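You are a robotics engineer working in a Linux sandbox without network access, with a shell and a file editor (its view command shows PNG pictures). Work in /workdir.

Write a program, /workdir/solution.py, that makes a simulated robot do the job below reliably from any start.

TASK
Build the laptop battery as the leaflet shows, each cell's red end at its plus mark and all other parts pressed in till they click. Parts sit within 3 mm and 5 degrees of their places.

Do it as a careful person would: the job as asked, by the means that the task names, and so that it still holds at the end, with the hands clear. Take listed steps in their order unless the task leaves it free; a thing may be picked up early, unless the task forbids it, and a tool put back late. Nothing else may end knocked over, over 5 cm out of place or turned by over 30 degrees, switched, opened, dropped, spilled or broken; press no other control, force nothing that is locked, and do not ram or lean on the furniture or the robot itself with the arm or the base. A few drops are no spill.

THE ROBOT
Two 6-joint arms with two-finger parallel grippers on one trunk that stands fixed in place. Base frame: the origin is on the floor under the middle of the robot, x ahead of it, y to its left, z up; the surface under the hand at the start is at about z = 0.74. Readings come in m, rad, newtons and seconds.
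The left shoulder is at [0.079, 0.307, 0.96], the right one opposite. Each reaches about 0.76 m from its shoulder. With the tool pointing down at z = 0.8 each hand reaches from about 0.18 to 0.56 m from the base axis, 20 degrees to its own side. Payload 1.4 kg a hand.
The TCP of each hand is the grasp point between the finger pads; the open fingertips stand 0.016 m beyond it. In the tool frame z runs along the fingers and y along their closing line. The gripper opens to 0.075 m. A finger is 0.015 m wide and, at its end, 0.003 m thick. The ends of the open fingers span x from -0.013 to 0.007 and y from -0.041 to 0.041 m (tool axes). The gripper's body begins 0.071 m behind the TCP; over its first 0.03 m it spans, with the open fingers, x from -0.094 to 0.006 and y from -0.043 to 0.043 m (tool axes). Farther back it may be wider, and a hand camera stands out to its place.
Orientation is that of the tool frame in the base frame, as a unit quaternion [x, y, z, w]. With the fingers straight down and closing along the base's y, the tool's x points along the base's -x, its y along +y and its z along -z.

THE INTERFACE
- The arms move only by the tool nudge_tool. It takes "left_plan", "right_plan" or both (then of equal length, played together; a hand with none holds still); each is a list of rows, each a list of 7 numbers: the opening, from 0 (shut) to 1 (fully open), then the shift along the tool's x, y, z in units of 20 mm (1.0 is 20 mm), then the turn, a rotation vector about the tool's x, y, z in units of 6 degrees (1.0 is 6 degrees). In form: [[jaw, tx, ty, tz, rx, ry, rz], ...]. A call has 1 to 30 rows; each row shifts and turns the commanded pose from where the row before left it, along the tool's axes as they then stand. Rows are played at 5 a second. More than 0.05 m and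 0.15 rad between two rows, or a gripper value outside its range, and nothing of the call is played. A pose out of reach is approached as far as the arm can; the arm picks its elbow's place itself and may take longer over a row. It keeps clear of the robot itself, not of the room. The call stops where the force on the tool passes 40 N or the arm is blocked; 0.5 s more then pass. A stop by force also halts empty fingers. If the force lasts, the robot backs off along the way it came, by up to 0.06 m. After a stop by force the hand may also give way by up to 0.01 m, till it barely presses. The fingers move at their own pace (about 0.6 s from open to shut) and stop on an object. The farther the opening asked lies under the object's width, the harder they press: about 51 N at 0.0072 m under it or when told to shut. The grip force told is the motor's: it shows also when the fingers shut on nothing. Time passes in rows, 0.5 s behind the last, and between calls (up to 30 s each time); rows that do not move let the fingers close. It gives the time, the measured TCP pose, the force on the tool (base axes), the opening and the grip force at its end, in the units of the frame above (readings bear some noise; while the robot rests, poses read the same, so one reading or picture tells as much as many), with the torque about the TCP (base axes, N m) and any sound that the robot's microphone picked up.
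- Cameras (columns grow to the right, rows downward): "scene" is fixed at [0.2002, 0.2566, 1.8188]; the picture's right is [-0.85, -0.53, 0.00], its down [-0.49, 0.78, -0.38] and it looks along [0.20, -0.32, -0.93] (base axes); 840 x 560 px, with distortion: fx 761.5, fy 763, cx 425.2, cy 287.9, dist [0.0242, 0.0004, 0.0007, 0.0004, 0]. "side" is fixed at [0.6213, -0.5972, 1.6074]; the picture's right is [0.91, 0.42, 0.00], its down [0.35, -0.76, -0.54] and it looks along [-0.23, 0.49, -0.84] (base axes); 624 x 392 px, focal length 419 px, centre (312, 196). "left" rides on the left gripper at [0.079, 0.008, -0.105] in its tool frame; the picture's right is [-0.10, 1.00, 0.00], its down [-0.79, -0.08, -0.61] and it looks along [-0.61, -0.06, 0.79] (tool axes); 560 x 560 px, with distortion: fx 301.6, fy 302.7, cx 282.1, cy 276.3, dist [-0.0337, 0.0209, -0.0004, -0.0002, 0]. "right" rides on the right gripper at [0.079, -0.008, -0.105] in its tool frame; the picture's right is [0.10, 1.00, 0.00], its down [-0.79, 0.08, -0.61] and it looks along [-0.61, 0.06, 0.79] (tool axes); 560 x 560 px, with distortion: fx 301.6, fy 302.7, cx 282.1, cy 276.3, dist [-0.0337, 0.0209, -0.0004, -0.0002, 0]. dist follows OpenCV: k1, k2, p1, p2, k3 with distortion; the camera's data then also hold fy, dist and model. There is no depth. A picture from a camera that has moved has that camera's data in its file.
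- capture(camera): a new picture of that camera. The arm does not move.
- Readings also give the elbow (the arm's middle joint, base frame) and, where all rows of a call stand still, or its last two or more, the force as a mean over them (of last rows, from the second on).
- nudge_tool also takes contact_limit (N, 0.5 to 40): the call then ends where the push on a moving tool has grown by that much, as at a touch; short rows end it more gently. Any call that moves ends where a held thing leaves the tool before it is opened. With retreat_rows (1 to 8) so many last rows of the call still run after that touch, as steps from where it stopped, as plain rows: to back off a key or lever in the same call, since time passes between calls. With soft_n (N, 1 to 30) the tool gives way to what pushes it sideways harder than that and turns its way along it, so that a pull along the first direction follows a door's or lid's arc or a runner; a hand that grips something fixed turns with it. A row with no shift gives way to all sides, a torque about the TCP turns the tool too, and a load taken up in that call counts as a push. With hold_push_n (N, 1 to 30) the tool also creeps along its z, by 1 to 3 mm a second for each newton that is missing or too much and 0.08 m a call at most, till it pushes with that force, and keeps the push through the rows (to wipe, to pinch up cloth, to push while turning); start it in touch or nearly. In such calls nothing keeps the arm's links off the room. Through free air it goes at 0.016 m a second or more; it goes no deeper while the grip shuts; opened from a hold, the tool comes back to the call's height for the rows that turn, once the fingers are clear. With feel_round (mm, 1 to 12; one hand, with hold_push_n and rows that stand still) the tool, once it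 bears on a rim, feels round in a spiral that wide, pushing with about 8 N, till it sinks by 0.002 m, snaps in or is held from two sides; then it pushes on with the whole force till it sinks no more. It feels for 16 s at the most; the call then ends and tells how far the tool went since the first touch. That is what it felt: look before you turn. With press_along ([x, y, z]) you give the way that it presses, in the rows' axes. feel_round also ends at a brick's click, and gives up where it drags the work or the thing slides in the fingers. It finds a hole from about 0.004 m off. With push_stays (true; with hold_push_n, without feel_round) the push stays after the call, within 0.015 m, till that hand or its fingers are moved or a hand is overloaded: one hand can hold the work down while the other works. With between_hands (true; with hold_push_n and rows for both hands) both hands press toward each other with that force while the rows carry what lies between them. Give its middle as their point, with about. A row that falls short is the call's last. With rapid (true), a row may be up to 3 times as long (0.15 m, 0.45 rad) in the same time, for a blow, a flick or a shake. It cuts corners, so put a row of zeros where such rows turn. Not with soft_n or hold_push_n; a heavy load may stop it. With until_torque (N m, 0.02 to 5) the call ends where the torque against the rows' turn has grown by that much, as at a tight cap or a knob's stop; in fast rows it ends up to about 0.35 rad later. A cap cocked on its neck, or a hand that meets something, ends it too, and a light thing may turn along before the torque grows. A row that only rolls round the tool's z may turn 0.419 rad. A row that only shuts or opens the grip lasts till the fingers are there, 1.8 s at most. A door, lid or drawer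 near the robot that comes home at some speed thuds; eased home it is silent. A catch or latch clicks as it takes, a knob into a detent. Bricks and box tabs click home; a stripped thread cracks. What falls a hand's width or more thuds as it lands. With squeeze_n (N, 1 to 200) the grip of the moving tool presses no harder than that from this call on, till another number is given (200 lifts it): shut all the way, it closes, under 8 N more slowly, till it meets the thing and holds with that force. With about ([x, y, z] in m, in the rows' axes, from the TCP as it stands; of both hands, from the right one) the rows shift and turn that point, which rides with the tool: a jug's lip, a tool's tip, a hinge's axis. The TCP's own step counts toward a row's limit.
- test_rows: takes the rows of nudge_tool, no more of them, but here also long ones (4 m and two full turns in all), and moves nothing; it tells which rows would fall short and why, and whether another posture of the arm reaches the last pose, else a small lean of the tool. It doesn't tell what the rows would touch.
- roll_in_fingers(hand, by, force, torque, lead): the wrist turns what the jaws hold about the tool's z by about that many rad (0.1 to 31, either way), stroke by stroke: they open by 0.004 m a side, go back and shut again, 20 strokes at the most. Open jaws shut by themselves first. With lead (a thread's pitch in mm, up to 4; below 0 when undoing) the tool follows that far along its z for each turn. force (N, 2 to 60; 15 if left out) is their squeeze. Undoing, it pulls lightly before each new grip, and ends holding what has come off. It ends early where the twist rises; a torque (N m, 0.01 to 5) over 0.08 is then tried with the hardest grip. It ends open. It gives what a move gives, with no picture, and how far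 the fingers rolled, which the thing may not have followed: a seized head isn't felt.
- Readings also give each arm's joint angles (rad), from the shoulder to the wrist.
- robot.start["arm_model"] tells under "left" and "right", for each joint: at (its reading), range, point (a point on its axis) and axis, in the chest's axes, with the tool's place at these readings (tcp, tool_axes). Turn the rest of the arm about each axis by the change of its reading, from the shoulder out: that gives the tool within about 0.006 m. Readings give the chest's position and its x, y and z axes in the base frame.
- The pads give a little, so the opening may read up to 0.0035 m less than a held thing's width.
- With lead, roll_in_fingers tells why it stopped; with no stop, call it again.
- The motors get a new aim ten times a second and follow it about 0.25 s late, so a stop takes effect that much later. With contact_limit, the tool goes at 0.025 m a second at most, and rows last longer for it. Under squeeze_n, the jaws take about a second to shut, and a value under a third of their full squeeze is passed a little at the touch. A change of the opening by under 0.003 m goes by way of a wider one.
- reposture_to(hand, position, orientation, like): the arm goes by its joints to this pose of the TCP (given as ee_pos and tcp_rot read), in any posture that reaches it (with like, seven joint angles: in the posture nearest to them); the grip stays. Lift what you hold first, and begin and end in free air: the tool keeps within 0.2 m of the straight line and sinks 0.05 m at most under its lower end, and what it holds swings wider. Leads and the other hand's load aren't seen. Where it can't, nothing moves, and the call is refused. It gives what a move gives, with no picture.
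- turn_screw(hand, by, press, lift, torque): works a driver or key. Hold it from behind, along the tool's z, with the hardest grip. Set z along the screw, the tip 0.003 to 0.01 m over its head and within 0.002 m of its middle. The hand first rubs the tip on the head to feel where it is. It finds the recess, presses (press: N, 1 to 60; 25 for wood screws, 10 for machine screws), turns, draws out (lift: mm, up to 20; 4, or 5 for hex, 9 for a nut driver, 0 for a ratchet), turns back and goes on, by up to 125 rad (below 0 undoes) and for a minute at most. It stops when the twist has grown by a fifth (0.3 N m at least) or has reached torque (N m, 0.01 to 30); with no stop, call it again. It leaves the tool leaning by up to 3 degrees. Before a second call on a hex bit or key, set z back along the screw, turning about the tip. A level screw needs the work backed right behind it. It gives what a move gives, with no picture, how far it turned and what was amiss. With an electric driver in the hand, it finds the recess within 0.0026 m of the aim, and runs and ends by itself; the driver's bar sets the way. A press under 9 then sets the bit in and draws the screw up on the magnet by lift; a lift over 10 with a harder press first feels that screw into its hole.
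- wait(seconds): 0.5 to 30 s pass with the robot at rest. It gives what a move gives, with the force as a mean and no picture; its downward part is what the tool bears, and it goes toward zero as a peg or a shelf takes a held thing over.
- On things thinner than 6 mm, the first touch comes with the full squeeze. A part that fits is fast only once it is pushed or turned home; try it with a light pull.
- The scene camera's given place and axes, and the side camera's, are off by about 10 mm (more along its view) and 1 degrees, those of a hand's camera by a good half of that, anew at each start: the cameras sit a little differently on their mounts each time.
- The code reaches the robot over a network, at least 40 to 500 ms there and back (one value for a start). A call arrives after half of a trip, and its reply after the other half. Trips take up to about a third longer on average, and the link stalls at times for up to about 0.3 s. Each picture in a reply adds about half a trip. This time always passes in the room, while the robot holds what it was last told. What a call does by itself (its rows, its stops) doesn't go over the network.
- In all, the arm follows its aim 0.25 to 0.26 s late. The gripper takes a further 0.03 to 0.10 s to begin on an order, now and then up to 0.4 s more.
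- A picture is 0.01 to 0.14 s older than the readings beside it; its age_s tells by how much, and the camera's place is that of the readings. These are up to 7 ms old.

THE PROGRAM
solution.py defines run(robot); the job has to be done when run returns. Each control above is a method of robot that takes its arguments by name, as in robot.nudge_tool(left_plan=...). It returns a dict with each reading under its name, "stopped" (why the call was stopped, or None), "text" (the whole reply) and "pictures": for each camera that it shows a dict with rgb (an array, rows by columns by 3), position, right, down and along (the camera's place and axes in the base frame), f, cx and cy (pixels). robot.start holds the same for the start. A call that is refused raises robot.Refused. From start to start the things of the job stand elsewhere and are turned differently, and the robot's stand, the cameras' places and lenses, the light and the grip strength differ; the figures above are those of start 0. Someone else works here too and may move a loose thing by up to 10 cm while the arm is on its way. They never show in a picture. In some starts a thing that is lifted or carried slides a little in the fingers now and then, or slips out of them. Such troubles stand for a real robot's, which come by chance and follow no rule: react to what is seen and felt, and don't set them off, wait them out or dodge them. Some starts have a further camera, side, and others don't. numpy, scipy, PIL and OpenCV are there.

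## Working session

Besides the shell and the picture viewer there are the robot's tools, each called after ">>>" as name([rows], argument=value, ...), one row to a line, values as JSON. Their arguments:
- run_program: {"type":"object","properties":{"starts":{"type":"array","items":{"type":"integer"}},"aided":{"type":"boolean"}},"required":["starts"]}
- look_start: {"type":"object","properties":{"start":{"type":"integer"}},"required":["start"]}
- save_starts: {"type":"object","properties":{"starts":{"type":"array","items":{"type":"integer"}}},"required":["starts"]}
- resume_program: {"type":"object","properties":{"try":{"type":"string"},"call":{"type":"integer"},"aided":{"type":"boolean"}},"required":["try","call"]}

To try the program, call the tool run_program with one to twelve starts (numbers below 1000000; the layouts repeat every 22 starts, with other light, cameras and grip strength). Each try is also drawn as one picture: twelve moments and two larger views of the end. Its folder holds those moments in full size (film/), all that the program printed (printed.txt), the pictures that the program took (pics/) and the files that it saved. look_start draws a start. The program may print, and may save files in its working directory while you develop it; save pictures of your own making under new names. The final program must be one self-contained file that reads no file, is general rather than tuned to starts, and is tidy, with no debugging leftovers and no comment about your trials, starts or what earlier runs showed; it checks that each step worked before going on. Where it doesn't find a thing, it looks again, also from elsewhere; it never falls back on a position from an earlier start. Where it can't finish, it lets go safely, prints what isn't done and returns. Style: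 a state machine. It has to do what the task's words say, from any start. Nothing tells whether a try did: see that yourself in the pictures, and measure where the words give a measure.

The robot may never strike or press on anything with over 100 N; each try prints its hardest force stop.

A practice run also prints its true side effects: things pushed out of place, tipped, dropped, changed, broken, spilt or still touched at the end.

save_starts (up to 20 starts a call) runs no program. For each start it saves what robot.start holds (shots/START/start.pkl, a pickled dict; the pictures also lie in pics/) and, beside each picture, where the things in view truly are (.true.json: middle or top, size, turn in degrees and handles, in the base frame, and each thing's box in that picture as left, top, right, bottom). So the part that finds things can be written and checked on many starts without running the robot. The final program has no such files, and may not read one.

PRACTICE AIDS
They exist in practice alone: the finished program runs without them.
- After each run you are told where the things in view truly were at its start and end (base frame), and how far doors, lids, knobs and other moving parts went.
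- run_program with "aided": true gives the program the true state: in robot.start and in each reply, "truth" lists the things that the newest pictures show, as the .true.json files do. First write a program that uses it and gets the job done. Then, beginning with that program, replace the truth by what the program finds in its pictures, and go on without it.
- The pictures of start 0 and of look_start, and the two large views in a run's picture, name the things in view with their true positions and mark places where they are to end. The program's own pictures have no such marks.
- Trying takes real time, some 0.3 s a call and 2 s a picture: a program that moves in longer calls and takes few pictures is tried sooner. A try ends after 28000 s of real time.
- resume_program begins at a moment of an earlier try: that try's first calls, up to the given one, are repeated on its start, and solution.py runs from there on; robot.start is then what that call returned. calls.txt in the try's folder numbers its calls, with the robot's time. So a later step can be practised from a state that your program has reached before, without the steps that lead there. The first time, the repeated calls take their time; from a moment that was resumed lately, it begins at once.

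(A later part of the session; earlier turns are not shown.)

```bash
cd /workdir && cat src/h_arm.py src/e_parts.py
```

```text
class Friction:
    """How far the joints rest from their aims: a Kalman filter.

    For each joint an offset and a friction, both with a part that goes with the load; and a shift of the
    whole aim that wanders with the way commanded."""

    GUESS = np.array([[0, -1, -1.5, -0.5, 0, 0], [0, -0.1, 0, 0, 0, 0], [3.8, 6, 5.8, 6.3, 4.8, 5], [0, 1.05, 0.5, 0, 0, 0]]) * 1e-3
    PRIOR = np.array([[1, 2, 2, 1.5, 1, 1], [0, 0.3, 0.3, 1, 1, 0], [1, 2, 2, 1.5, 1, 1], [0, 0.3, 0.3, 1, 1, 0]]) * 1e-3
    SCATTER = np.array([1.0, 2.8, 2.0, 1.4, 2.0, 2.2]) * 1e-3
    WANDER, RANGE = 1.3 * MM, 25 * MM

    def __init__(self, calibration):
        self.kin, self.load = calibration.kin, calibration.load
        self.x = np.r_[self.GUESS.ravel(), np.zeros(3)]
        self.P = np.diag(np.r_[self.PRIOR.ravel(), [self.WANDER] * 3] ** 2)

    def slope(self, q, way):
        load = self.load(q)
        return np.hstack([np.diag(f) for f in (np.ones(6), load, way, way * abs(load))]
                         + [-np.linalg.inv(self.kin.jacobian(q))[:, :3]])

    def lead(self, q, way):
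        return self.slope(q, way) @ self.x

    def travel(self, distance):
        keep = np.r_[np.ones(24), [math.exp(-distance / self.RANGE)] * 3]
        self.x *= keep
        self.P = self.P * np.outer(keep, keep) + np.diag(1 - keep ** 2) * self.WANDER ** 2

    def learn(self, q, aim, way):
        """Take in where the joints came to rest; way is 0 for those that were not drawn along."""
        k = way != 0
        H = self.slope(q, way)[k]
        S = H @ self.P @ H.T + np.diag(self.SCATTER[k] ** 2)
        miss = (aim - q)[k] - H @ self.x
        if k.any() and miss @ np.linalg.solve(S, miss) < 30:
            gain = self.P @ H.T @ np.linalg.inv(S)
            self.x += gain @ miss
            self.P -= gain @ S @ gain.T


# ---------------------------------------------------------------- the arms

BEAM_FRONT, BEAM_TOP, BEAM_MARGIN = 0.147, 0.854, 0.019
HULL = MM * np.array([(x, side * y, z) for side in (-1, 1)
                      for x, y, z in ((-91, 59, -66), (3, 50, -66), (-90, 64, -94), (4, 80, -104), (89, 18, -129))])


def beam_gap(P):
    """How much nearer sets of points (the last axis but one) may come to the beam that carries the arms."""
    return np.hypot(np.maximum(P[..., 0] - BEAM_FRONT, 0), np.maximum(P[..., 2] - BEAM_TOP, 0)).min(-1) - BEAM_MARGIN


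class Jolt(Exception):
    """A move was stopped by the robot, or could not be made."""


class Ear:
    """Counts the parts that were heard to snap in and to pop loose."""

    def __init__(self):
        self.snaps = self.pops = 0

    def hear(self, reply):
        heard = reply.get("heard") or ""
        self.snaps, self.pops = self.snaps + heard.count("snap"), self.pops + heard.count("pop")

    @property
    def fast(self):
        return self.snaps - self.pops


class Arm:
    """One arm. Its poses are true poses of the tool; calibration and friction turn them into rows."""

    STIFFNESS = np.array([80.0, 80.0, 80.0, 12.0, 12.0, 12.0])

    def __init__(self, robot, hand, estimate, ear):
        start = robot.start
        self.robot, self.hand, self.ear = robot, hand, ear
        self.kin = Kinematics(start["arm_model"][hand], pose(np.array(start["chest axes"]).T, start["chest position"]))
        self.calibration = Calibration(self.kin, estimate)
        self.friction = Friction(self.calibration)
        self.told_mount = inv(self.kin.tool) @ View(start["pictures"][hand]).told
        self.mount, self.balance = self.told_mount, np.ones(3)
        self.q, self.side, self.way = self.kin.at.copy(), np.zeros(6), np.zeros(6)
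        self.command = self.kin.tool.copy()
        self.jaw, self.opening = 1.0, start[hand + "_opening"]
        self.force = np.zeros(3)

    @property
    def pose(self):
        return self.calibration.true_pose(self.q, self.side)

    def room(self, T):
        """How far the joints are from their limits (rad), or the gripper from the beam (dm), at each of a stack of poses."""
        T = self.calibration.as_read(T)
        q = self.kin.solve(T)
        return np.min([self.kin.room(q - self.calibration.x[2]), q[..., 2] - self.kin.low[2] + 0.05,
                       10 * beam_gap(placed(T, HULL)) - 0.03], 0)

    def within_reach(self, T):
        """T, drawn toward the arm's base as far as it must be."""
        inward = unit((self.kin.base - T[:3, 3]) * [1, 1, 0])
        poses = shifted(T, np.arange(0, 0.12, 0.005)[:, None] * inward)
        return poses[np.minimum(self.room(poses), 0.05).argmax()]

    def _take(self, q):
        self.side = np.clip(self.side + (q - self.q) / 0.003, -1, 1)
        self.q = q

    def _read(self, reply):
        """Take in a reply; place, orientation and joint angles together give finer angles than each alone."""
        q = np.array(reply[self.hand + "_joint angles"])[Kinematics.JOINTS]
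        T = self.kin.forward(q)
        turn = Rotation.from_quat(reply[self.hand + "_tcp_rot"]).as_matrix() @ T[:3, :3].T
        weights = 1 / np.array([0.04 * MM] * 3 + [0.0007] * 3)
        J = self.kin.jacobian(q) * weights[:, None]
        miss = np.r_[reply[self.hand + "_ee_pos"] - T[:3, 3], rotvec(turn)] * weights
        self._take(q + np.linalg.solve(J.T @ J + np.eye(6) / 0.0004 ** 2, J.T @ miss))
        self.opening, self.force = reply[self.hand + "_opening"], np.array(reply[self.hand + "_force"])
        self.ear.hear(reply)

    def look(self):
        reply = self.robot.capture(camera=self.hand)
        self.ear.hear(reply)
        view = View(reply["pictures"][self.hand], self.balance)
        self._take(self.kin.inverse(view.told @ inv(self.told_mount)))
        view.T, view.hidden = self.pose @ self.mount, gripper_mask(view, self.mount, self.opening)
        return view

    def _rows_to(self, aim):
        """Rows from the present command to these joint angles; the straighter the elbow, the shorter they are."""
        start, goal, rows = self.command, self.kin.forward(aim), []
        distance, angle = gap(start, goal)
        elbows = self.kin.solve(start)[2], aim[2]
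        bend = max(min(elbows) - self.kin.straight, 0.15)
        count = math.ceil(max(distance / min(0.045, 0.06 * bend), angle / 0.14, abs(elbows[1] - elbows[0]) / (0.16 * bend), 0.5))
        for k in range(count):
            T = blend(start, goal, (k + 1) / count)
            T[:3, 3] = np.round(T[:3, 3], 4)
            step = untwist(inv(self.command) @ T)
            rows.append([self.jaw] + (step[:3] / 0.02).tolist() + (step[3:] / (6 * DEGREE)).tolist())
            self.command = T
        self.friction.travel(distance)
        return rows

    def _send(self, rows, **options):
        """Play rows; false if they were cut short by the arm's reach, or because a thing that was let go stayed behind."""
        for first in range(0, len(rows), 30):
            reply = self.robot.nudge_tool(**{self.hand + "_plan": rows[first:first + 30]}, **options)
            self._read(reply)
            if reply["stopped"] or "out of reach" in reply["text"]:
                self.let_be()
                if not reply["stopped"] or self.jaw > 0 and "left the tool" in reply["stopped"]:
                    return False
                raise Jolt(reply["stopped"])
        return True

    def let_be(self):
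        """Set the command to where the tool is."""
        T = self.kin.forward(self.q)
        T[:3, 3] = np.round(T[:3, 3], 4)
        self._read(self.robot.reposture_to(hand=self.hand, position=T[:3, 3].tolist(),
                                           orientation=Rotation.from_matrix(T[:3, :3]).as_quat().tolist()))
        self.command, self.way = T, np.zeros(6)

    def play(self, goals, pushes=None):
        """Pass through these joint readings, leading each joint by its friction; pushes are forces to exert there.

        False if the arm ends far from the last of them."""
        start, at, rows = self.q, self.q, []
        drawn, turned = np.zeros(6), self.q
        for k, q in enumerate(goals):
            moves = abs(q - at) > 0.0007
            turned = np.where(moves & (np.sign(q - at) != drawn), at, turned)
            drawn, at = np.where(moves, np.sign(q - at), drawn), np.where(moves, q, at)
            self.way = np.where(drawn != 0, drawn, 0.6 * self.way)
            aim = q + self.friction.lead(q, self.way)
            if pushes is not None:
                aim += self.kin.jacobian(q)[:3].T @ pushes[k] / self.STIFFNESS
            rows += self._rows_to(np.clip(aim, self.kin.low + 0.01, self.kin.high - 0.01))
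        if not self._send(rows + [[self.jaw] + [0.0] * 6] * (1 + (abs(goals[-1] - start).max() > 0.15))):
            return False
        distance, angle = gap(self.kin.forward(self.q), self.kin.forward(goals[-1]))
        if distance > 0.02 or angle > 0.08:
            say("  astray", distance * 1e3, angle * 57.3, self.q[2])
            self.let_be()
            return False
        if pushes is None:
            self.friction.learn(self.q, self.kin.inverse(self.command), drawn * ((self.q - turned) * drawn > 0.002))
        return True

    def joints(self, poses):
        """The joint readings along a way of true poses."""
        if self.room(np.array(poses)).min() < -0.04:
            raise Jolt("out of reach")
        q, side, out = self.q, self.side, []
        for T in poses:
            side = np.clip(side + (self.calibration.readings(T, side) - q) / 0.003, -1, 1)
            q = self.calibration.readings(T, side)
            out.append(q)
        return out

    def line(self, T, step=0.008, push=None):
        """A straight move that eases out; with push, it ends exerting that force and may meet things."""
        for _ in range(2):
            start = self.pose
            distance, angle = gap(start, T)
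            count = math.ceil(max(distance / step, angle / 0.08)) + 1
            shares = [min(1.0, (k + 1) / max(count - 0.6, 1)) for k in range(count)]
            pushes = None if push is None else [np.zeros(3)] * (count - 1) + [np.asarray(push, float)]
            if self.play(self.joints([blend(start, T, s) for s in shares]), pushes) or push is not None:
                return
        raise Jolt("the arm does not get to its goal")

    def swing(self, T, step=0.035):
        """A move by the joints that eases in and out."""
        goal = self.joints([T])[0]
        distance, angle = gap(self.pose, T)
        count = math.ceil(max(distance / step, angle / 0.12, abs(goal - self.q).max() / 0.12)) + 2
        speeds = np.minimum(np.minimum(np.arange(1, count + 1) / 2, np.arange(count, 0, -1) ** 2 / 6), 1)
        if not self.play([self.q + s * (goal - self.q) for s in np.cumsum(speeds) / speeds.sum()]):
            self.line(T, 0.015)

    def settle(self, T, allowed, point=(0.0, 0.0, TIP), tries=4):
        """Bring a point of the tool to its place at T, within the allowed shifts and turns (base axes).

        The wrist alone is finer than the whole arm, so it is used where it will do."""
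        for attempt in range(tries + 1):
            now = self.pose
            miss = np.r_[apply(T, point) - apply(now, point), rotvec(T[:3, :3] @ now[:3, :3].T)] / allowed
            if abs(miss).max() < 1 or attempt == tries:
                return abs(miss).max() < 1
            J = carry(pose(None, now[:3, 3] - apply(now, point))) @ self.kin.jacobian(self.q) / allowed[:, None]
            step = np.r_[np.zeros(3), np.linalg.lstsq(J[:, 3:], miss, rcond=None)[0]]
            if abs(miss - J @ step).max() > 0.9:
                step = np.linalg.solve(J, miss)
            self.play([self.q + step])

    def relax(self):
        """Take the strain off the joints, so that the tool stays put when it is freed."""
        self.way = np.zeros(6)
        self.play([self.q], [np.zeros(3)])

    def set_opening(self, opening, squeeze=200):
        self.jaw = float(np.clip(opening / FULL_OPENING, 0, 1))
        for _ in range(2):
            if self._send([[self.jaw] + [0.0] * 6] * 2, squeeze_n=squeeze):
                return


# ---------------------------------------------------------------- the kit

def tray_solids():
    """The tray. Origin: between the cell rows on its floor; x toward the channel, plus marks toward -y."""
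    solids = [("tray", -22.75, 32.8, -135, 135, -3.65, -0.05),
              ("rim", -22.75, -20.5, -112.1, 112.1, 0, 8.15), ("rim", 30.5, 32.8, -112.1, 112.1, 0, 8.15),
              ("rim", 20.5, 22.6, -109.85, 109.85, 0, 8.15)]
    for y in (-71, 0, 71):
        solids += [("rim", -1.36, 1.36, y - 32.3, y + 32.3, 0, 8.05)]
        for x in (-11, 11):
            solids += [("plus", x - 6.25, x + 6.25, y - 22.4, y - 18.8, -0.05, 0),
                       ("plus", x - 1.8, x + 1.8, y - 26.85, y - 14.35, -0.05, 0),
                       ("minus", x - 1.8, x + 1.8, y + 15.55, y + 25.65, -0.05, 0)]
    return solids + [("rim", -20.5, 30.5, s * 109.85, s * 112.1, 0, 8.15) for s in (-1, 1)]


def jig_solids():
    """The jig, in the frame of a tray that lies midway between its stops."""
    solids = [("jig", -33.55, 43.55, -145.9, 145.9, -4.0, -3.65),
              ("jig", -29.3, -25.2, -60.8, 60.8, -3.65, 0.6), ("jig", 35.2, 39.3, -60.8, 60.8, -3.65, 0.6)]
    return solids + [("jig", -7.5, 17.5, s * 137.25, s * 141.7, -3.65, 0.6) for s in (-1, 1)]


def block_shape(size, colour, marks=None):
    """A block about its middle, less its rounded edges; marks: colour, count, pitch, length, width on top, height."""
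    x, y, z = (np.array(size) - 0.7) / 2
    solids = [(colour, -x, x, -y, y, -z, z)]
    if marks:
        ink, count, pitch, length, width, height = marks
        for at in (np.arange(count) - (count - 1) / 2) * pitch:
            solids += [(ink, at - length / 2, at + length / 2, -y - 0.2, y + 0.2, -height / 2, height / 2)]
            if width:
                solids += [(ink, at - length / 2, at + length / 2, -width / 2, width / 2, z + 0.1, z + 0.2)]
    return Shape(solids, spacing=1.0)


def cell_shape():
    """A cell about its middle, its red end toward +x."""
    return Shape([("green", -32.2, 23.6, -9, 9, -9, 9), ("red", 23.6, 32.2, -9.1, 9.1, -9.1, 9.1)], round_=True)


def lid_shape():
    """The lid about the middle of its height; its windows lie on the side of +y."""
    top, skirt = 7.25, -4.4
    solids = [("lid", -112.2, 112.2, -27.8, 27.8, skirt, top), ("label", -54.8, 54.8, -20.8, 9.3, top, top + 0.05),
              ("hole", -12.5, 24.7, 17.7, 24.2, top, top + 0.05), ("hole", 40.0, 63.4, 18.7, 23.2, top, top + 0.05)]
    for s in (-1, 1):
        solids += [("lid", s * 112.2, s * 114.3, -9.8, 9.8, -top, -0.3)]
        solids += [("lid", s * 69.4, s * 89.3, u * 27.8, u * 29.8, -top, -0.3) for u in (-1, 1)]
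    return Shape(solids, spacing=2.0)


class Kind:
    """A sort of part. Its frame: origin in the middle, x along its length, z up when it is fitted.

    In mm: lift is how far over its underside the fingertips grip it, rim how far over its seat it may catch,
    drop how far over its seat it is let go, and slack how far the fingers then open. Pale parts resemble the racks."""

    def __init__(self, name, size, shape, lift=9.5, rim=8.15, drop=1.5, slack=6.0, pale=False):
        self.name, self.size, self.directed = name, np.array(size) * MM, isinstance(shape, Shape)
        self.shape = shape if self.directed else block_shape(size, *shape)
        self.lift, self.rim, self.drop, self.slack, self.pale = lift * MM, rim * MM, drop * MM, slack * MM, pale
        self.long = self.size[:2].argmax()
        self.rests = [rot(np.eye(3)[self.long] * turn * DEGREE) for turn in ((0,) if self.directed else (0, 90, -90))]


class Seat:
    """A part's place in the tray (mm, degrees), the ways in which it may go in, and what each costs."""

    def __init__(self, kind, x, y, yaw, floor=0.0):
        self.kind, self.pose = kind, pose(rot_z(yaw * DEGREE), np.array([x, y, floor]) * MM + UP * kind.size[2] / 2)
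        flip, roll = choices((0, 180)[:2 - kind.directed], (0, -7, 7, -14, 14) if kind is CELL else (0, -3, 3))
        self.ways = self.pose @ pose(Rotation.from_euler("ZX", np.c_[flip, roll], degrees=True).as_matrix())
        self.costs = abs(roll) * (0.6 if kind is CELL else 5.0)
        self.ways[:, :2, 3] += MM * np.array({LID: (1.2, 0.3), CELL: (0, 1.8)}.get(kind, 0))

    def distance(self, other):
        """The gap between two seats' parts."""
        reach = sum(abs(seat.pose[:2, :3]) @ seat.kind.size / 2 for seat in (self, other))
        return (abs(self.pose - other.pose)[:2, 3] - reach).max()


TRAY, JIG = Shape(tray_solids(), spacing=2.0), Shape(jig_solids(), spacing=2.0)
TRAY_IN_JIG = Shape(tray_solids() + jig_solids(), spacing=2.0)
PLATE = Kind("contact plate", (40, 5, 18), ("orange", ("steel", 1, 0, 33.5, 0, 9)))
BOARD = Kind("protection board", (80, 7, 16), ("board", ("chip", 4, 17.25, 10.8, 4.8, 5.6)))
CONNECTOR = Kind("connector block", (38, 7, 18), ("white", ("gold", 8, 4.4, 1.3, 4.5, 6)), pale=True)
GAUGE = Kind("charge gauge", (26, 7, 17), ("blue", ("lamp", 5, 4.6, 2.2, 4.9, 6)))
SENSOR = Kind("heat sensor", (16, 7, 17), ("yellow", ("chip", 1, 0, 4.8, 4.8, 5.6)))
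CELL = Kind("cell", (65, 18, 18), cell_shape(), lift=6, rim=18, drop=20)
LID = Kind("lid", (224.4, 55.6, 14.5), lid_shape(), lift=3, rim=9, drop=11, slack=12)
TAB = Kind("locking tab", (14, 30, 16), ("red",), rim=4.5, drop=0)
PAD = Kind("grey pad", (20, 11.2, 8), ("grey",), lift=4, rim=3.5, drop=0, pale=True)

LEAFLET = ([Seat(PLATE, 0, y, 0) for y in (-106.5, -35.5, 35.5, 106.5)]
           + [Seat(kind, 26.5, y, 90) for kind, y in ((BOARD, 63.7), (CONNECTOR, -5.95), (GAUGE, -51.6), (SENSOR, -89.4))]
           + [Seat(CELL, x, y, -90) for y in (-71, 0, 71) for x in (11, -11)]
           + [Seat(LID, 5, 0, -90, floor=6.7)]
           + [Seat(TAB, 5, y, 90) for y in (-125, 125)]
           + [Seat(PAD, -0.75, y, 90, floor=22.3) for y in (-91.2, 91.2)])
```

```bash
cd /workdir && cat src/f_see.py src/f_table.py
```

```text
# ---------------------------------------------------------------- finding things

TABLE_Z = 0.74
TRAY_FLOOR = 9.4 * MM
AREA = (0.10, 0.86, -0.62, 0.62)


def area_grid(cell):
    xs, ys = np.arange(AREA[0], AREA[1], cell), np.arange(AREA[2], AREA[3], cell)
    return np.stack(np.meshgrid(xs, ys, indexing="ij"), -1)


def from_above(view, grid, z, image=None):
    """The picture laid on the level z, and where it shows that level."""
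    C = apply(inv(view.T), np.concatenate([grid, np.full(grid.shape[:-1] + (1,), z)], -1))
    uv = view.pixels(C).astype(np.float32)
    ok = (C[..., 2] > 0.03) & (abs(C[..., :2]).max(-1) < 1.1 * C[..., 2]) & view.clear(uv)
    return cv2.remap(view.tone if image is None else image, uv[..., 0], uv[..., 1], cv2.INTER_LINEAR), ok


def find_tray(view, tilt):
    """The tray's likeliest pose in a picture whose camera may be tilted by some degrees; the share of edges that match."""
    cell, z = 2.5 * MM, TABLE_Z + TRAY_FLOOR
    grid = area_grid(cell)
    top, ok = from_above(view, grid, z, cv2.GaussianBlur(view.tone, (0, 0), 0.8))
    top[~ok] = np.sqrt(COLOURS["mat"])
    span = np.arange(-62, 63) * cell
    eye = np.array([0.0, 0.0, 5.0])
    spots = np.stack(np.meshgrid(span, span, [0.0], indexing="ij"), -1).reshape(-1, 3)
    depth, solid, _ = TRAY_IN_JIG.cast(eye, spots - eye)
    drawn = np.sqrt(np.where(np.isfinite(depth)[:, None], TRAY_IN_JIG.colours[solid], COLOURS["mat"])).astype(np.float32)
    drawn = cv2.GaussianBlur(drawn.reshape(125, 125, 3), (0, 0), 0.8)
    inner = (abs(spots - (0.005, 0, 0)) <= (0.046, 0.154, 1)).all(1).reshape(125, 125).astype(np.float32)

    def contrast(image):
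        return image - cv2.GaussianBlur(image, (0, 0), 5)

    top, drawn = contrast(top), contrast(drawn) * inner[..., None]
    energy, scored = (top ** 2).sum(2), []
    for degrees in range(0, 180, 4):
        turn = cv2.getRotationMatrix2D((62, 62), degrees, 1)
        pattern, window = cv2.warpAffine(drawn, turn, (125, 125)), cv2.warpAffine(inner, turn, (125, 125))
        score = cv2.matchTemplate(top, pattern, cv2.TM_CCORR) / np.sqrt(cv2.matchTemplate(energy, window, cv2.TM_CCORR) + 500)
        i, j = np.unravel_index(score.argmax(), score.shape)
        scored.append((score[i, j], degrees, grid[i + 62, j + 62]))
    peaks, fits = [], []
    for _, degrees, at in sorted(scored, key=lambda s: -s[0]):
        if len(peaks) < 3 and all(np.linalg.norm(at - other) > 0.03 for other in peaks):
            peaks.append(at)
            for flip in (0, math.pi):
                R = rot_z(math.radians(degrees) + flip)
                T = pose(R, np.r_[at, z] + (R[:, 0] * -0.01 if flip else 0))
                for reaches in ([8, 6], [6, 3, 2]):
                    T = fit_motion(view, [(TRAY_IN_JIG, T)], [], T, doubt(8, 8, 8, tilt, tilt, 3), reaches)[0] @ T
                share = fit_motion(view, [(TRAY_IN_JIG, T)], [], T, doubt(1, 1, 1, 0.2, 0.2, 0.2), [2])[1]
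                fits.append((share * min(1.0, 1.5 * view.clear(view.project(apply(T, TRAY.points))).mean()), T))
    share, T = max(fits, key=lambda f: f[0])
    return T, share


def colour_balance(view, jig):
    """The factors that bring the mat round the jig to its usual colour."""
    x, y = choices(np.arange(-0.065, 0.08, 0.005), np.arange(-0.17, 0.171, 0.005))
    ring = np.c_[x, y, 0 * x - TRAY_FLOOR][abs(x - 0.005) > 0.05]
    uv = view.project(apply(jig, ring))
    u, v = np.round(uv[view.clear(uv)]).astype(int).T
    return COLOURS["mat"] / (np.median(view.tone[v, u], 0) ** 2 - 4) if len(u) > 30 else np.full(3, np.nan)


def likeness(tone, colour, leeway=0.2):
    """How well tones go with a colour in light that may be stronger or weaker, from 0 to 1."""
    ratio = np.log((tone * tone + 10) / (np.asarray(colour, np.float32) + 14))
    bright = ratio.mean(-1)
    return np.exp(-0.5 * (((ratio - bright[..., None]) ** 2).sum(-1) / leeway ** 2 + (bright / 0.35) ** 2))


def plain_ground(view):
    """The pixels that show the mat or the bare table beside it."""
    if view.plain is None:
        soft = cv2.GaussianBlur(view.tone, (0, 0), 1.3)
        slope = np.linalg.norm(np.dstack([cv2.Sobel(soft, -1, 1, 0), cv2.Sobel(soft, -1, 0, 1)]), axis=2) / 8
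        smooth = cv2.erode(np.uint8((slope < 0.2) & ~view.hidden), np.ones((3, 3), np.uint8))
        _, label, stats, _ = cv2.connectedComponentsWithStats(smooth, connectivity=4)
        mat = likeness(soft, COLOURS["mat"], 0.1) > 0.25
        beside = cv2.dilate(cv2.erode(np.uint8(mat), np.ones((7, 7), np.uint8)), np.ones((25, 25), np.uint8)) > 0
        ground = np.zeros(label.shape, np.uint8)
        for k in np.nonzero(stats[1:, cv2.CC_STAT_AREA] > 400)[0] + 1:
            patch = label == k
            colour = np.median(view.tone[patch], 0) ** 2
            pale, warm = colour.min() > 0.65 * colour.max() and colour.mean() > 130, colour[0] > 1.08 * colour[2]
            if mat[patch].mean() > 0.5 or pale and ((beside & patch).sum() > 60 or warm) and patch.sum() > 1000:
                ground[patch] = 1
        view.plain = cv2.dilate(ground, np.ones((7, 7), np.uint8))
    return view.plain


def vantage_worth(view, P):
    """How steeply and from how near a view looks at points."""
    ray = view.T[:3, 3] - P
    return ray[..., 2] ** 6 / (ray * ray).sum(-1) ** 4


def mosaic(views, images, grid, z):
    """Grey images of the views, laid together on the level z."""
    total, weights, P = 0, 1e-6, np.dstack([grid, np.full(grid.shape[:2], z)])
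    for view, image in zip(views, images):
        top, ok = from_above(view, grid, z, image)
        weight = ok * vantage_worth(view, P)
        total, weights = total + top * weight, weights + weight
    return (total / weights).astype(np.float32)


def agreement(view, shape, T, others=()):
    """How well a shape at T explains the colours inside its outline, and how sharp that outline is on all sides."""
    uv = view.project(apply(T, shape.corners))
    low, high = uv.min(0) - 6, uv.max(0) + 6
    step = max(1.0, (high - low).max() / 120)
    uv = np.stack(np.meshgrid(*[np.arange(a, b, step) for a, b in zip(low, high)]), -1).astype(np.float32)
    sights = view.sights(uv.reshape(-1, 2))
    depth, face, colour = (a.reshape(uv.shape[:2] + a.shape[1:]) for a in cast(view, [(shape, T)], sights))
    clear = view.clear(uv) & (depth <= cast(view, list(others), sights)[0].reshape(depth.shape))
    body = cv2.GaussianBlur(np.float32(face >= 0), (0, 0), 1.2)
    shown, rim = clear & (face >= 0), clear & (abs(body - 0.5) < 0.2)
    if min(shown.sum(), rim.sum()) < 10:
        return 0.0

    def tones(at):
        return cv2.remap(view.tone, *at.astype(np.float32).T[:, :, None], cv2.INTER_LINEAR)[:, 0]

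    outward = -unit(np.stack(np.gradient(body)[::-1], -1)[rim] + 1e-9)
    profile = np.array([tones(uv[rim] + k * outward) for k in range(-3, 4)])
    drawn = np.where((face >= 0)[..., None], np.sqrt(colour + 4), np.median(profile[-1], 0)).astype(np.float32)
    drawn, seen = cv2.GaussianBlur(drawn, (0, 0), 0.9 / step)[shown], tones(uv[shown])
    miss = seen - drawn * np.clip((seen * drawn).sum() / (drawn ** 2).sum(), 0.78, 1.18)
    miss = np.linalg.norm(miss - 0.5 * miss.mean(1, keepdims=True), axis=1).mean()
    sharp = np.minimum(np.linalg.norm(profile[3:] - profile[:-3], axis=2).max(0) / 1.2, 1)
    along = unit(np.diff(view.project(apply(T, [(-MM, 0, 0), (MM, 0, 0)])), axis=0)[0])
    sector = np.round(np.angle((outward @ [1, 1j]) / complex(*along)) / (math.pi / 2)) % 4
    closed = sorted(np.median(sharp[sector == k]) if (sector == k).sum() > 2 else 0.7 for k in range(4))
    return float(np.mean(closed[:2]) * closed[0] ** 0.3 * math.exp(-0.5 * (miss / 1.4) ** 2))


def likely_spots(shape, rest, views, count, allowed):
    """Poses on the table at which something of the shape's size and colour stands out."""
    length, width, height = abs(rest) @ shape.size
    cell = max(2 * MM, width / 12)
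    grid, images = area_grid(cell), []
    for view in views:
        image, tone = np.zeros(view.tone.shape[:2], np.float32), view.tone[plain_ground(view) == 0]
        like = np.maximum(*(likeness(tone, shape.colours[0] * shade) for shade in (1, SIDE_SHADE)))
        image[plain_ground(view) == 0] = like * (1 - likeness(tone, COLOURS["mat"], 0.07))
        images.append(image)
    top = mosaic(views, images, grid, TABLE_Z + 0.7 * height)
    span = np.arange(-round(0.6 * length / cell) - 8, round(0.6 * length / cell) + 9) * cell
    yaws, scores = np.arange(0, 180, 180 / max(8, length / 0.004)) * DEGREE, []
    for yaw in yaws:
        local = np.stack(np.meshgrid(span, span, indexing="ij"), -1) @ rot_z(yaw)[:2, :2]
        beyond = abs(local) - (length / 2, max(width / 2, 5 * MM))
        masks = [np.clip(0.5 - beyond.max(2) / cell, 0, 1)]
        masks += [(abs(beyond[..., k] - 10 * MM) < 4 * MM) & (beyond[..., 1 - k] < MM) & (s * local[..., k] > 0)
                  for k in (0, 1) for s in (-1, 1)]
        inside, *sides = (cv2.filter2D(top, -1, mask / mask.sum()) for mask in masks)
        scores.append(inside - 0.6 * np.max(sides, 0) - 0.6 * np.mean(sides, 0))
    scores, spots = np.array(scores).reshape(len(yaws), -1), []
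    places = grid.reshape(-1, 2)
    best = scores.max(0) * allowed(places)
    while len(spots) < count and best.max() > 0.05:
        k = best.argmax()
        R = rot_z(yaws[scores[:, k].argmax()])
        spots.append(pose(R @ rest, (*places[k], TABLE_Z + height / 2)))
        best[(abs((places - places[k]) @ R[:2, :2]) < (0.7 * length, 0.6 * width + 6 * MM)).all(1)] = 0
    return spots


def match_part(view, kind, T, reach, turns):
    """The pose within reach of T, turned by one of some angles, whose drawing is most like the picture."""
    middle = view.project(T[:3, 3])
    pixel = gap(view.T, T)[0] / view.focal[0]
    step = max(1.0, kind.size[0] / 50 / pixel)
    half, slack = int(0.6 * np.linalg.norm(kind.size) / pixel / step) + 2, int(reach / pixel / step) + 1
    span = np.arange(-half - slack, half + slack + 1) * step
    uv = (middle + np.stack(np.meshgrid(span, span), -1)).astype(np.float32)
    seen, ground = (cv2.remap(image, uv[..., 0], uv[..., 1], cv2.INTER_LINEAR) for image in (view.tone, view.ground))
    clear = np.float32(view.clear(uv))
    standing = clear * np.minimum(((seen - ground) ** 2).sum(2), 16)
    layers = clear[..., None] * np.dstack([(seen * seen).sum(2), -2 * seen, clear])
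    sights, best = view.sights(uv[slack:-slack, slack:-slack].reshape(-1, 2)), (-np.inf, T)
    for turn in turns:
        U = pose(rot_z(turn * DEGREE) @ T[:3, :3], T[:3, 3])
        _, face, colour = cast(view, [(kind.shape, U)], sights)
        body = np.float32(face >= 0).reshape(2 * half + 1, -1)
        drawn = cv2.GaussianBlur(np.float32(np.sqrt(colour + 4)).reshape(*body.shape, 3) * body[..., None], (3, 3), 0.8)
        drawn *= (body / (cv2.GaussianBlur(body, (3, 3), 0.8) + 1e-6))[..., None]
        pattern = np.dstack([body, drawn, (drawn * drawn).sum(2)])
        miss = sum(cv2.matchTemplate(layers[..., k], pattern[..., k], cv2.TM_CCORR) for k in range(5))
        score = (cv2.matchTemplate(standing, body, cv2.TM_CCORR) - 0.5 * miss) / max(body.sum(), 1)
        row, column = np.unravel_index(score.argmax(), score.shape)
        if score.max() > best[0]:
            best = score.max(), pose(U[:3, :3], view.on_plane(uv[half + row, half + column], T[2, 3]))
    return best[1]


def fit_part(view, kind, T, others=()):
    """How sure it is that a picture shows a part near T, and its pose."""
    M, share, _ = fit_motion(view, [(kind.shape, T)], list(others), pose(None, T[:3, 3]), doubt(3, 3, 1, 1, 1, 6), [6, 3, 2])
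    return share * agreement(view, kind.shape, M @ T, others), M @ T


def best_views(views, shape, T):
    """The views that show a shape at T well, the best first."""
    showing = [(vantage_worth(view, T[:3, 3]) * view.clear(view.project(apply(T, shape.points[::4]))).mean() ** 6, view)
               for view in views]
    return [view for worth, view in sorted(showing, key=lambda s: -s[0]) if worth > 0.15]


def find_parts(kind, views, count, allowed, rest=np.eye(3)):
    """Where parts of a kind seem to lie, each with how sure that is, the surest first."""
    turns = np.arange(0, 180, 15) if kind.size[0] < 0.035 else np.array([-6, 0, 6])
    turns, rough, found = np.r_[turns, turns + 180] if kind.directed else turns, [], []
    for T in likely_spots(kind.shape, rest, views, count + int(0.5 / kind.size[0]), allowed):
        for view in best_views(views, kind.shape, T)[:2]:
            rough.append((*fit_part(view, kind, match_part(view, kind, T, 8 * MM, turns)), view))
            if rough[-1][0] > 0.5:
                break
    for sure, T, first in sorted(rough, key=lambda fit: -fit[0])[:count + 6]:
        if allowed(T[:2, 3]) and all(gap(T, other)[0] > 12 * MM for _, other in found):
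            more = [fit_part(view, kind, match_part(view, kind, T, 5 * MM, [0]))[0]
                    for view in best_views(views, kind.shape, T)[:4] if view is not first]
            found.append((np.mean(sorted([sure] + more)[-3:]), pose(rot_z(yaw_of(T @ pose(rest.T))) @ rest, T[:3, 3])))
    return sorted(found, key=lambda f: -f[0])


def covered(parts, places, margin):
    """Which places on the table lie under one of the parts, or within the margin of it."""
    hits = [(abs((places - part.pose[:2, 3]) @ part.pose[:2, :3]) < part.kind.size / 2 + margin).all(-1) for part in parts]
    return np.any(hits, 0) if hits else np.zeros(places.shape[:-1], bool)


class Table:
    """Maps of what stays put: the mat, the low racks on it, and how high other things may stand."""

    CELL, RACK = 4 * MM, 4 * MM

    def __init__(self, views, jig):
        self.grid = area_grid(self.CELL)
        self.in_jig = apply(inv(jig), np.dstack([self.grid, 0 * self.grid[..., 0]]))[..., :2]
        colours = [likeness(cv2.blur(view.tone, (3, 3)), COLOURS["mat"], 0.1) for view in views]
        bare = self.opened(mosaic(views, colours, self.grid, TABLE_Z) > 0.25, 0.03)
        label = cv2.connectedComponents(np.uint8(self.grown(bare, 0.05)))[1]
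        extent = self.in_jig[bare & (label == np.bincount(label[bare]).argmax())]
        self.mat = ((self.in_jig >= extent.min(0)) & (self.in_jig <= extent.max(0))).all(2)
        self.jig = (abs(self.in_jig - (0.005, 0)) < (0.041, 0.148)).all(2)
        self.beyond = self.in_jig[..., 0] < extent[:, 0].min() - 0.025
        self.grounds = []
        for view in views:
            pixels = np.stack(np.meshgrid(np.arange(2, view.width, 4), np.arange(2, view.height, 4)), -1)
            floor = apply(inv(jig), view.on_plane(pixels, TABLE_Z))[..., 0] < extent[:, 0].min() - 0.015
            self.grounds.append(plain_ground(view) | cv2.resize(np.uint8(floor), (view.width, view.height)))
        self.bulky = self.jig | self.grown(self.opened(self.blocked(views, 0.0), 0.04), 0.004)
        pale = [np.float32((colour < 0.25) & (view.tone.min(2) > 9.5)) for view, colour in zip(views, colours)]
        pale = mosaic(views, pale, self.grid, TABLE_Z) > 0.5
        self.racks = self.opened(~self.grown(~self.grown(pale & self.mat & ~self.jig, 0.012), 0.012), 0.036)
        self.clutter, self.heights, self.near_heights = self.bulky, np.zeros(self.mat.shape), np.zeros(self.mat.shape)

    def disc(self, radius):
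        return cv2.getStructuringElement(cv2.MORPH_ELLIPSE, (2 * round(radius / self.CELL) + 1,) * 2)

    def grown(self, image, radius):
        return cv2.dilate(np.float32(image), self.disc(radius)).astype(image.dtype)

    def opened(self, mask, width):
        return cv2.morphologyEx(np.uint8(mask), cv2.MORPH_OPEN, self.disc(width / 2)) > 0

    def at(self, image, P):
        index = np.round((np.asarray(P)[..., :2] - self.grid[0, 0]) / self.CELL).astype(int)
        return image[np.clip(index[..., 0], 0, image.shape[0] - 1), np.clip(index[..., 1], 0, image.shape[1] - 1)]

    def blocked(self, views, height):
        """Where no view sees through to plain ground at that height."""
        free, seen = False, False
        for view, ground in zip(views, self.grounds):
            top, ok = from_above(view, self.grid, TABLE_Z + height, ground)
            free, seen = free | ok & (top > 0), seen | ok
        return seen & ~free

    def carve(self, views, bodies):
        """Work out the heights of all things but these bodies."""
        for view, ground in zip(views, self.grounds):
            for shape, T in bodies:
                corners = apply(T, shape.corners + np.sign(shape.corners - shape.corners.mean(0)) * 5 * MM)
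                if (apply(inv(view.T), corners)[:, 2] > 0.05).all():
                    cv2.fillConvexPoly(ground, cv2.convexHull(np.int32(view.project(corners))), 1)
        self.clutter = self.blocked(views, 0.0)
        solid = self.opened(self.clutter & ~self.mat, 0.01)
        self.racks &= ~self.opened(self.clutter, 0.036)
        for height in np.arange(0.005, 0.16, 0.01):
            solid &= self.blocked(views, height)
            self.heights[solid] = height + 0.005
        self.heights, self.near_heights = self.grown(self.heights, 0.006), self.grown(self.heights, 0.018)
        self.grounds = None

    def resting(self, kind, T):
        """T, at the height at which a part lies there."""
        along = apply(T, np.linspace(-0.4, 0.4, 5)[:, None] * [kind.size[0], 0, 0])
        raised = 0 if kind is LID else self.RACK * min(1.0, self.at(self.racks, along).mean() / 0.7)
        return pose(T[:3, :3], (*T[:2, 3], TABLE_Z + raised + abs(T[2, :3]) @ kind.size / 2))
```

```bash
cd /workdir && cat src/b_cam.py src/c_track.py; sed -n 245,266p src/m_job.py
```

```text
# ---------------------------------------------------------------- cameras

class View:
    """One picture, as tones (roots of the colours), with its lens and the camera's pose T (columns: right, down, along)."""

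    def __init__(self, picture, balance=1.0):
        self.tone = np.sqrt(picture["rgb"] * balance + 4).astype(np.float32)
        self.height, self.width = self.tone.shape[:2]
        small = cv2.resize(np.uint8(np.minimum(self.tone * 14, 255)), None, fx=0.25, fy=0.25, interpolation=cv2.INTER_AREA)
        self.median = cv2.medianBlur(small, 19) / np.float32(14)
        self.hidden, self.plain = np.zeros((self.height, self.width), bool), None
        u, _, vt = np.linalg.svd(np.array([picture[k] for k in ("right", "down", "along")], float).T)
        self.told = pose(u @ vt, picture["position"])
        self.T = self.told.copy()
        self.focal = np.array([picture["f"], picture.get("fy", picture["f"])], float)
        self.centre = np.array([picture["cx"], picture["cy"]], float)
        self.dist = np.array(picture.get("dist", np.zeros(5)), float)

    @property
    def ground(self):
        """The picture without the small things in it."""
        return cv2.resize(self.median, (self.width, self.height))

    def _distort(self, xy):
        k1, k2, p1, p2, k3 = self.dist
        x, y = xy[..., 0], xy[..., 1]
        r2 = np.minimum(x * x + y * y, 4.0)
        s = 1 + r2 * (k1 + r2 * (k2 + r2 * k3))
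        return np.stack([x * s + 2 * p1 * x * y + p2 * (r2 + 2 * x * x),
                         y * s + 2 * p2 * x * y + p1 * (r2 + 2 * y * y)], -1)

    def pixels(self, C):
        """Pixels of points given in the camera's own frame."""
        return self._distort(C[..., :2] / np.maximum(C[..., 2:], 1e-3)) * self.focal + self.centre

    def project(self, P):
        return self.pixels(apply(inv(self.T), P))

    def sights(self, uv):
        """Lines of sight (z = 1) of pixels, in the camera's own frame."""
        goal = (np.asarray(uv, float) - self.centre) / self.focal
        xy = goal.copy()
        for _ in range(6):
            xy += goal - self._distort(xy)
        return np.concatenate([xy, np.ones(xy.shape[:-1] + (1,))], -1)

    def on_plane(self, uv, z):
        rays = self.sights(uv) @ self.T[:3, :3].T
        return self.T[:3, 3] + rays * ((z - self.T[2, 3]) / np.minimum(rays[..., 2], -1e-3))[..., None]

    def inside(self, uv, margin=0):
        return ((uv >= margin) & (uv <= (self.width - 1 - margin, self.height - 1 - margin))).all(-1)

    def clear(self, uv):
        """Which pixels lie in the picture and show no part of the gripper."""
        ok = self.inside(uv, 5)
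        ok[ok] = ~self.hidden[np.round(uv[ok, 1]).astype(int), np.round(uv[ok, 0]).astype(int)]
        return ok


# ---------------------------------------------------------------- model fitting

COLOURS = {
    "tray": (70, 68, 70), "rim": (92, 90, 100), "jig": (185, 180, 168), "plus": (215, 85, 70), "minus": (205, 200, 200),
    "orange": (205, 124, 68), "steel": (120, 140, 145), "board": (64, 120, 90), "chip": (62, 62, 58),
    "white": (225, 224, 222), "gold": (140, 112, 75), "blue": (65, 100, 160), "lamp": (185, 215, 195),
    "yellow": (198, 165, 62), "green": (64, 160, 116), "red": (180, 64, 60), "lid": (54, 53, 54), "hole": (18, 22, 30),
    "label": (212, 214, 215), "grey": (136, 137, 146), "mat": (80, 110, 138),
}
SIDE_SHADE = np.array([0.46, 0.50, 0.62])


class Shape:
    """Boxes (colour, x0, x1, y0, y1, z0, z1), in mm; if round, the rods along x that fill them."""

    def __init__(self, solids, round_=False, spacing=1.5):
        box = np.array([s[1:] for s in solids], float).reshape(-1, 3, 2) * MM
        self.low, self.high = box.min(2), box.max(2)
        self.colours = np.array([COLOURS[s[0]] for s in solids], float)
        self.round = round_
        self.least, self.most = self.low.min(0), self.high.max(0)
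        self.size = self.most - self.least
        self.corners = np.array([[x, y, z] for x in (0, 1) for y in (0, 1) for z in (0, 1)]) * self.size + self.least
        rows = []
        for i, size in enumerate(self.high - self.low):
            for axis in np.nonzero(size > 1.2 * MM)[0]:
                b, c = (axis + 1) % 3, (axis + 2) % 3
                n = max(1, round(size[axis] / MM / spacing))
                for u in (0, 1)[int(size[b] < 0.3 * MM):]:
                    for w in (0, 1)[int(size[c] < 0.3 * MM):]:
                        rows += [(i, axis, *np.roll([(k + 0.5) / n, u, w], axis)) for k in range(n)]
        rows = np.array(rows)
        self.solid, self.axis, self.share = rows[:, 0].astype(int), rows[:, 1].astype(int), rows[:, 2:]
        self.points = self.low[self.solid] + self.share * (self.high - self.low)[self.solid]

    def edges(self, eye):
        """Points on the edges and outlines as seen from eye, and the edges' directions."""
        if not self.round:
            return self.points, np.eye(3)[self.axis]
        points, ways = [], []
        a = np.linspace(0, 2 * math.pi, 40, endpoint=False)
        for low, high in zip(self.low, self.high):
            r = high[1]
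            for x in (low[0], high[0]):
                points.append(np.c_[x + 0 * a, r * np.cos(a), r * np.sin(a)])
                ways.append(np.c_[0 * a, -np.sin(a), np.cos(a)])
            xs = np.arange(low[0] + MM, high[0] - 0.5 * MM, 2 * MM)
            for side in (-1, 1):
                b = math.atan2(eye[2], eye[1]) + side * math.acos(min(1.0, r / math.hypot(eye[1], eye[2])))
                points.append(np.c_[xs, 0 * xs + r * math.cos(b), 0 * xs + r * math.sin(b)])
                ways.append(np.tile([1.0, 0.0, 0.0], (len(xs), 1)))
        return np.vstack(points), np.vstack(ways)

    def cast(self, eye, rays):
        """Distance (in ray lengths), solid and axis of the face that each ray meets first."""
        rays = np.where(abs(rays) < 1e-9, 1e-9, rays).astype(np.float32)
        low, high = (self.low - eye).astype(np.float32), (self.high - eye).astype(np.float32)
        enter, leave = [], []
        for k in range(1 if self.round else 3):
            a, b = low[:, k] / rays[:, k:k + 1], high[:, k] / rays[:, k:k + 1]
            enter.append(np.minimum(a, b))
            leave.append(np.maximum(a, b))
        if self.round:
            a = (rays[:, 1:].astype(float) ** 2).sum(1)[:, None]
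            b = (rays[:, 1:] @ eye[1:])[:, None]
            square = b * b - a * (eye[1:] @ eye[1:] - self.high[:, 1] ** 2)
            root = np.sqrt(np.maximum(square, 0))
            enter.append((-b - root) / a)
            leave.append(np.where(square > 0, (root - b) / a, -1))
        near, far = enter[0], leave[0]
        for a, b in zip(enter[1:], leave[1:]):
            near, far = np.maximum(near, a), np.minimum(far, b)
        near = np.where((far >= near) & (near > 0), near, np.inf)
        rows, solid = np.arange(len(rays)), near.argmin(1)
        return near[rows, solid], solid, np.argmax([e[rows, solid] for e in enter], 0)


def cast(view, bodies, sights):
    """For lines of sight of a view: depth, number of the face met (-1: none) and its likely colour."""
    depth, face, colour = np.full(len(sights), np.inf), np.full(len(sights), -1), np.zeros((len(sights), 3))
    for number, (shape, T) in enumerate(bodies):
        D = inv(T) @ view.T
        eye, rays = D[:3, 3], sights @ D[:3, :3].T
        safe = np.where(abs(rays) < 1e-9, 1e-9, rays)
        a, b = (shape.least - eye) / safe, (shape.most - eye) / safe
        k = np.nonzero(np.minimum(a, b).max(1) <= np.maximum(a, b).min(1))[0]
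        if not len(k):
            continue
        t, solid, axis = shape.cast(eye, rays[k])
        first = t < depth[k]
        k, t, solid, axis = k[first], t[first], solid[first], axis[first]
        facing = rays[k, axis] < 0
        level = np.maximum(T[2, axis] * np.where(facing, 1, -1), 0)
        if shape.round:
            normal = unit((eye + t[:, None] * rays[k]) * [0, 1, 1] + 1e-9)
            level = np.where(axis == 1, np.sqrt(np.maximum(normal @ T[2, :3], 0)), level)
            facing |= axis == 1
        depth[k], face[k] = t, number * 1000 + solid * 6 + axis * 2 + facing
        colour[k] = shape.colours[solid] * (SIDE_SHADE + level[:, None] * (1 - SIDE_SHADE))
    return depth, face, colour


PROFILE = np.arange(-2.75, 2.8, 0.5)


def edge_matches(view, moving, others, reach, learn, most=700):
    """Match the colour profiles across the visible model edges with the picture.

    Gives the edge points, their normals in the picture, and each one's candidate shifts and their merits."""
    bodies = moving + others
    points, ways = [], []
    for shape, T in moving:
        P, W = shape.edges(apply(inv(T), view.T[:3, 3]))
        points.append(apply(T, P))
        ways.append(W @ T[:3, :3].T)
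    points, ways = np.vstack(points), np.vstack(ways)
    C = apply(inv(view.T), points)
    uv = view.pixels(C)
    k = np.nonzero((C[:, 2] > 0.03) & view.clear(uv))[0]
    k = k[np.random.default_rng(0).permutation(len(k))[:5 * most]]
    k = k[cast(view, bodies, C[k] / C[k, 2:])[0] > C[k, 2] - 0.4 * MM]
    along = view.project(points[k] + 1e-4 * ways[k]) - uv[k]
    along /= np.maximum(np.linalg.norm(along, axis=1, keepdims=True), 1e-9)
    k, along = k[:most], along[:most]
    if len(k) < 6:
        return None
    points, uv, normal = points[k], uv[k], np.c_[-along[:, 1], along[:, 0]]
    spots = uv[:, None] + PROFILE[:, None] * normal[:, None]
    _, face, colour = cast(view, bodies, view.sights(spots.reshape(-1, 2)))
    face, colour = face.reshape(len(k), -1), np.sqrt(colour.reshape(len(k), -1, 3) + 4)

    steps = int(2 * reach) + 1
    offsets = np.arange(-steps - 5.5, steps + 6) * 0.5
    seen = 0
    for side in (-1, 0, 1):
        at = (uv[:, None] + side * along[:, None] + offsets[:, None] * normal[:, None]).astype(np.float32)
        seen = seen + cv2.remap(view.tone, at[..., 0], at[..., 1], cv2.INTER_LINEAR,
                                borderMode=cv2.BORDER_REPLICATE) / 3
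    here = seen[:, steps:steps + len(PROFILE)]
    if learn:
        padded = np.pad(face, ((0, 0), (2, 2)), mode="edge")
        core = (padded[:, :-4] == face) & (padded[:, 4:] == face) & (padded[:, 3:-1] == face)
        for f in np.unique(face[core]):
            if f >= 0 and (core & (face == f)).sum() >= 6:
                colour[face == f] = np.median(here[core & (face == f)], 0)
    behind = np.where((PROFILE < 0)[None, :, None], seen[:, None, 0], seen[:, None, -1])
    if learn:
        behind = np.where((PROFILE < 0)[None, :, None], here[:, None, 0], here[:, None, -1])
    colour = np.where((face < 0)[..., None], behind, colour)
    model = (colour + 0.5 * (np.r_["1", colour[:, :1], colour[:, :-1]] + np.r_["1", colour[:, 1:], colour[:, -1:]])) / 2
    model -= model.mean(1, keepdims=True)
    energy = (model ** 2).sum((1, 2))
    real = (energy > 1.5) & (abs(colour[:, 5] - colour[:, 6]).sum(1) > 0.4)
    if real.sum() < 6:
        return None
    windows = np.lib.stride_tricks.sliding_window_view(seen[real], len(PROFILE), axis=1)
    windows = windows - windows.mean(3, keepdims=True)
    product = np.einsum("nsck,nkc->ns", windows, model[real])
    energy = energy[real, None]
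    match = product / np.sqrt(energy * ((windows ** 2).sum((2, 3)) + 0.6 + 0.04 * energy))
    a, b, c = product[:, :-2], product[:, 1:-1], product[:, 2:]
    shift = 0.5 * (np.arange(1 - steps, steps) + np.clip(0.5 * (a - c) / np.minimum(a - 2 * b + c, -1e-6), -1, 1))
    merit = np.where((b > a) & (b >= c), np.clip((match[:, 1:-1] - 0.45) / 0.45, 0, 1) ** 2, 0)
    best = np.argsort(-merit, 1)[:, :4]
    return points[real], normal[real], np.take_along_axis(shift, best, 1), np.take_along_axis(merit, best, 1)


def fit_motion(view, moving, others, frame, spread, reaches, gain=1.0):
    """The rigid motion of the moving bodies that lays their edges on the picture's.

    spread is its prior covariance (shift, turn) in the axes of frame. Gives the motion, the share of
    edge points that match, and the information matrix of the picture alone."""
    x, prior = np.zeros(6), np.linalg.inv(spread)
    share, information, back = 0.0, np.zeros((6, 6)), inv(frame)
    for turn, reach in enumerate(reaches):
        M = frame @ twist(x) @ back
        found = edge_matches(view, [(s, M @ T) for s, T in moving], others, reach, turn > 0 and reach < 4)
        if found is None:
            return M, 0.0, np.zeros((6, 6))
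        points, normal, shift, merit = found
        local, uv = apply(inv(M @ frame), points), view.project(points)
        J = np.stack([((view.project(apply(frame @ twist(x + 1e-5 * e), local)) - uv) * normal).sum(1) / 1e-5
                      for e in np.eye(6)], 1)
        expected = np.zeros(len(J))
        if reach >= 4:
            grid = np.mgrid[-reach:reach + 0.1, -reach:reach + 0.1].reshape(2, -1)
            table = np.arange(-1.5 * reach, 1.5 * reach + 0.6, 0.5)
            votes = (merit[..., None] * np.exp(-0.5 * ((shift[..., None] - table) / (0.8 + reach / 8)) ** 2)).max(1)
            index = np.round((normal @ grid - table[0]) * 2).astype(int)
            score = np.take_along_axis(votes, index, 1).sum(0) * (1 - 0.08 * (grid ** 2).sum(0) / reach ** 2)
            expected = normal @ grid[:, score.argmax()]
        for width in np.geomspace(max(reach / 3, 0.9), 0.6, 8):
            weight = merit * np.exp(-0.5 * ((shift - expected[:, None]) / width) ** 2)
            weight /= weight.sum(1, keepdims=True) + 0.15
            total = weight.sum(1)
            scale = gain / max(width, 0.8) ** 2
            information = scale * (J * total[:, None]).T @ J
            step = np.linalg.solve(information + prior, scale * J.T @ (weight * shift).sum(1) - prior @ x)
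            expected = J @ step
        x += step
        share = ((merit > 0.25) & (abs(shift - expected[:, None]) < 1.0)).any(1).sum() / max(len(merit), 40)
    return frame @ twist(x) @ back, share, information
            nearer = shifted(goal, (self.held_pose() - goal)[:3, 3] * [0.5, 0.5, 0])
            caught = self.lower(nearer, height) > min(height + 2.7 * MM, kind.rim - 1.5 * MM)
            if caught or self.unclicked() < 0:
                return self.unclicked() < 0
        return True

    def rub(self, goal, ways):
        """Slide the held part along the rim under a light weight, in each of some ways; true when it sinks in."""
        arm, landed, force = self.arm, self.held_pose()[2, 3], 0.7
        for way in ways:
            for _ in range(5):
                offset = (self.held_pose() - goal)[:3, 3] @ way
                if offset > 1.7 * MM:
                    break
                aim = shifted(goal, way * (offset + MM) + UP * (landed - MM - goal[2, 3])) @ self.hold
                arm.play(arm.joints([blend(arm.pose, aim, s) for s in (0.5, 1)]), [way * force * s - 2.5 * UP for s in (0.7, 1)])
                say("  rub", way * force, goal=goal)
                if self.unclicked() < 0 or self.held_pose()[2, 3] < landed - 1.8 * MM:
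                    return self.unclicked() < 0 or self.sinks(goal)
                force += 0.4
            force = max(0.7, force - 0.8)
        return False
```

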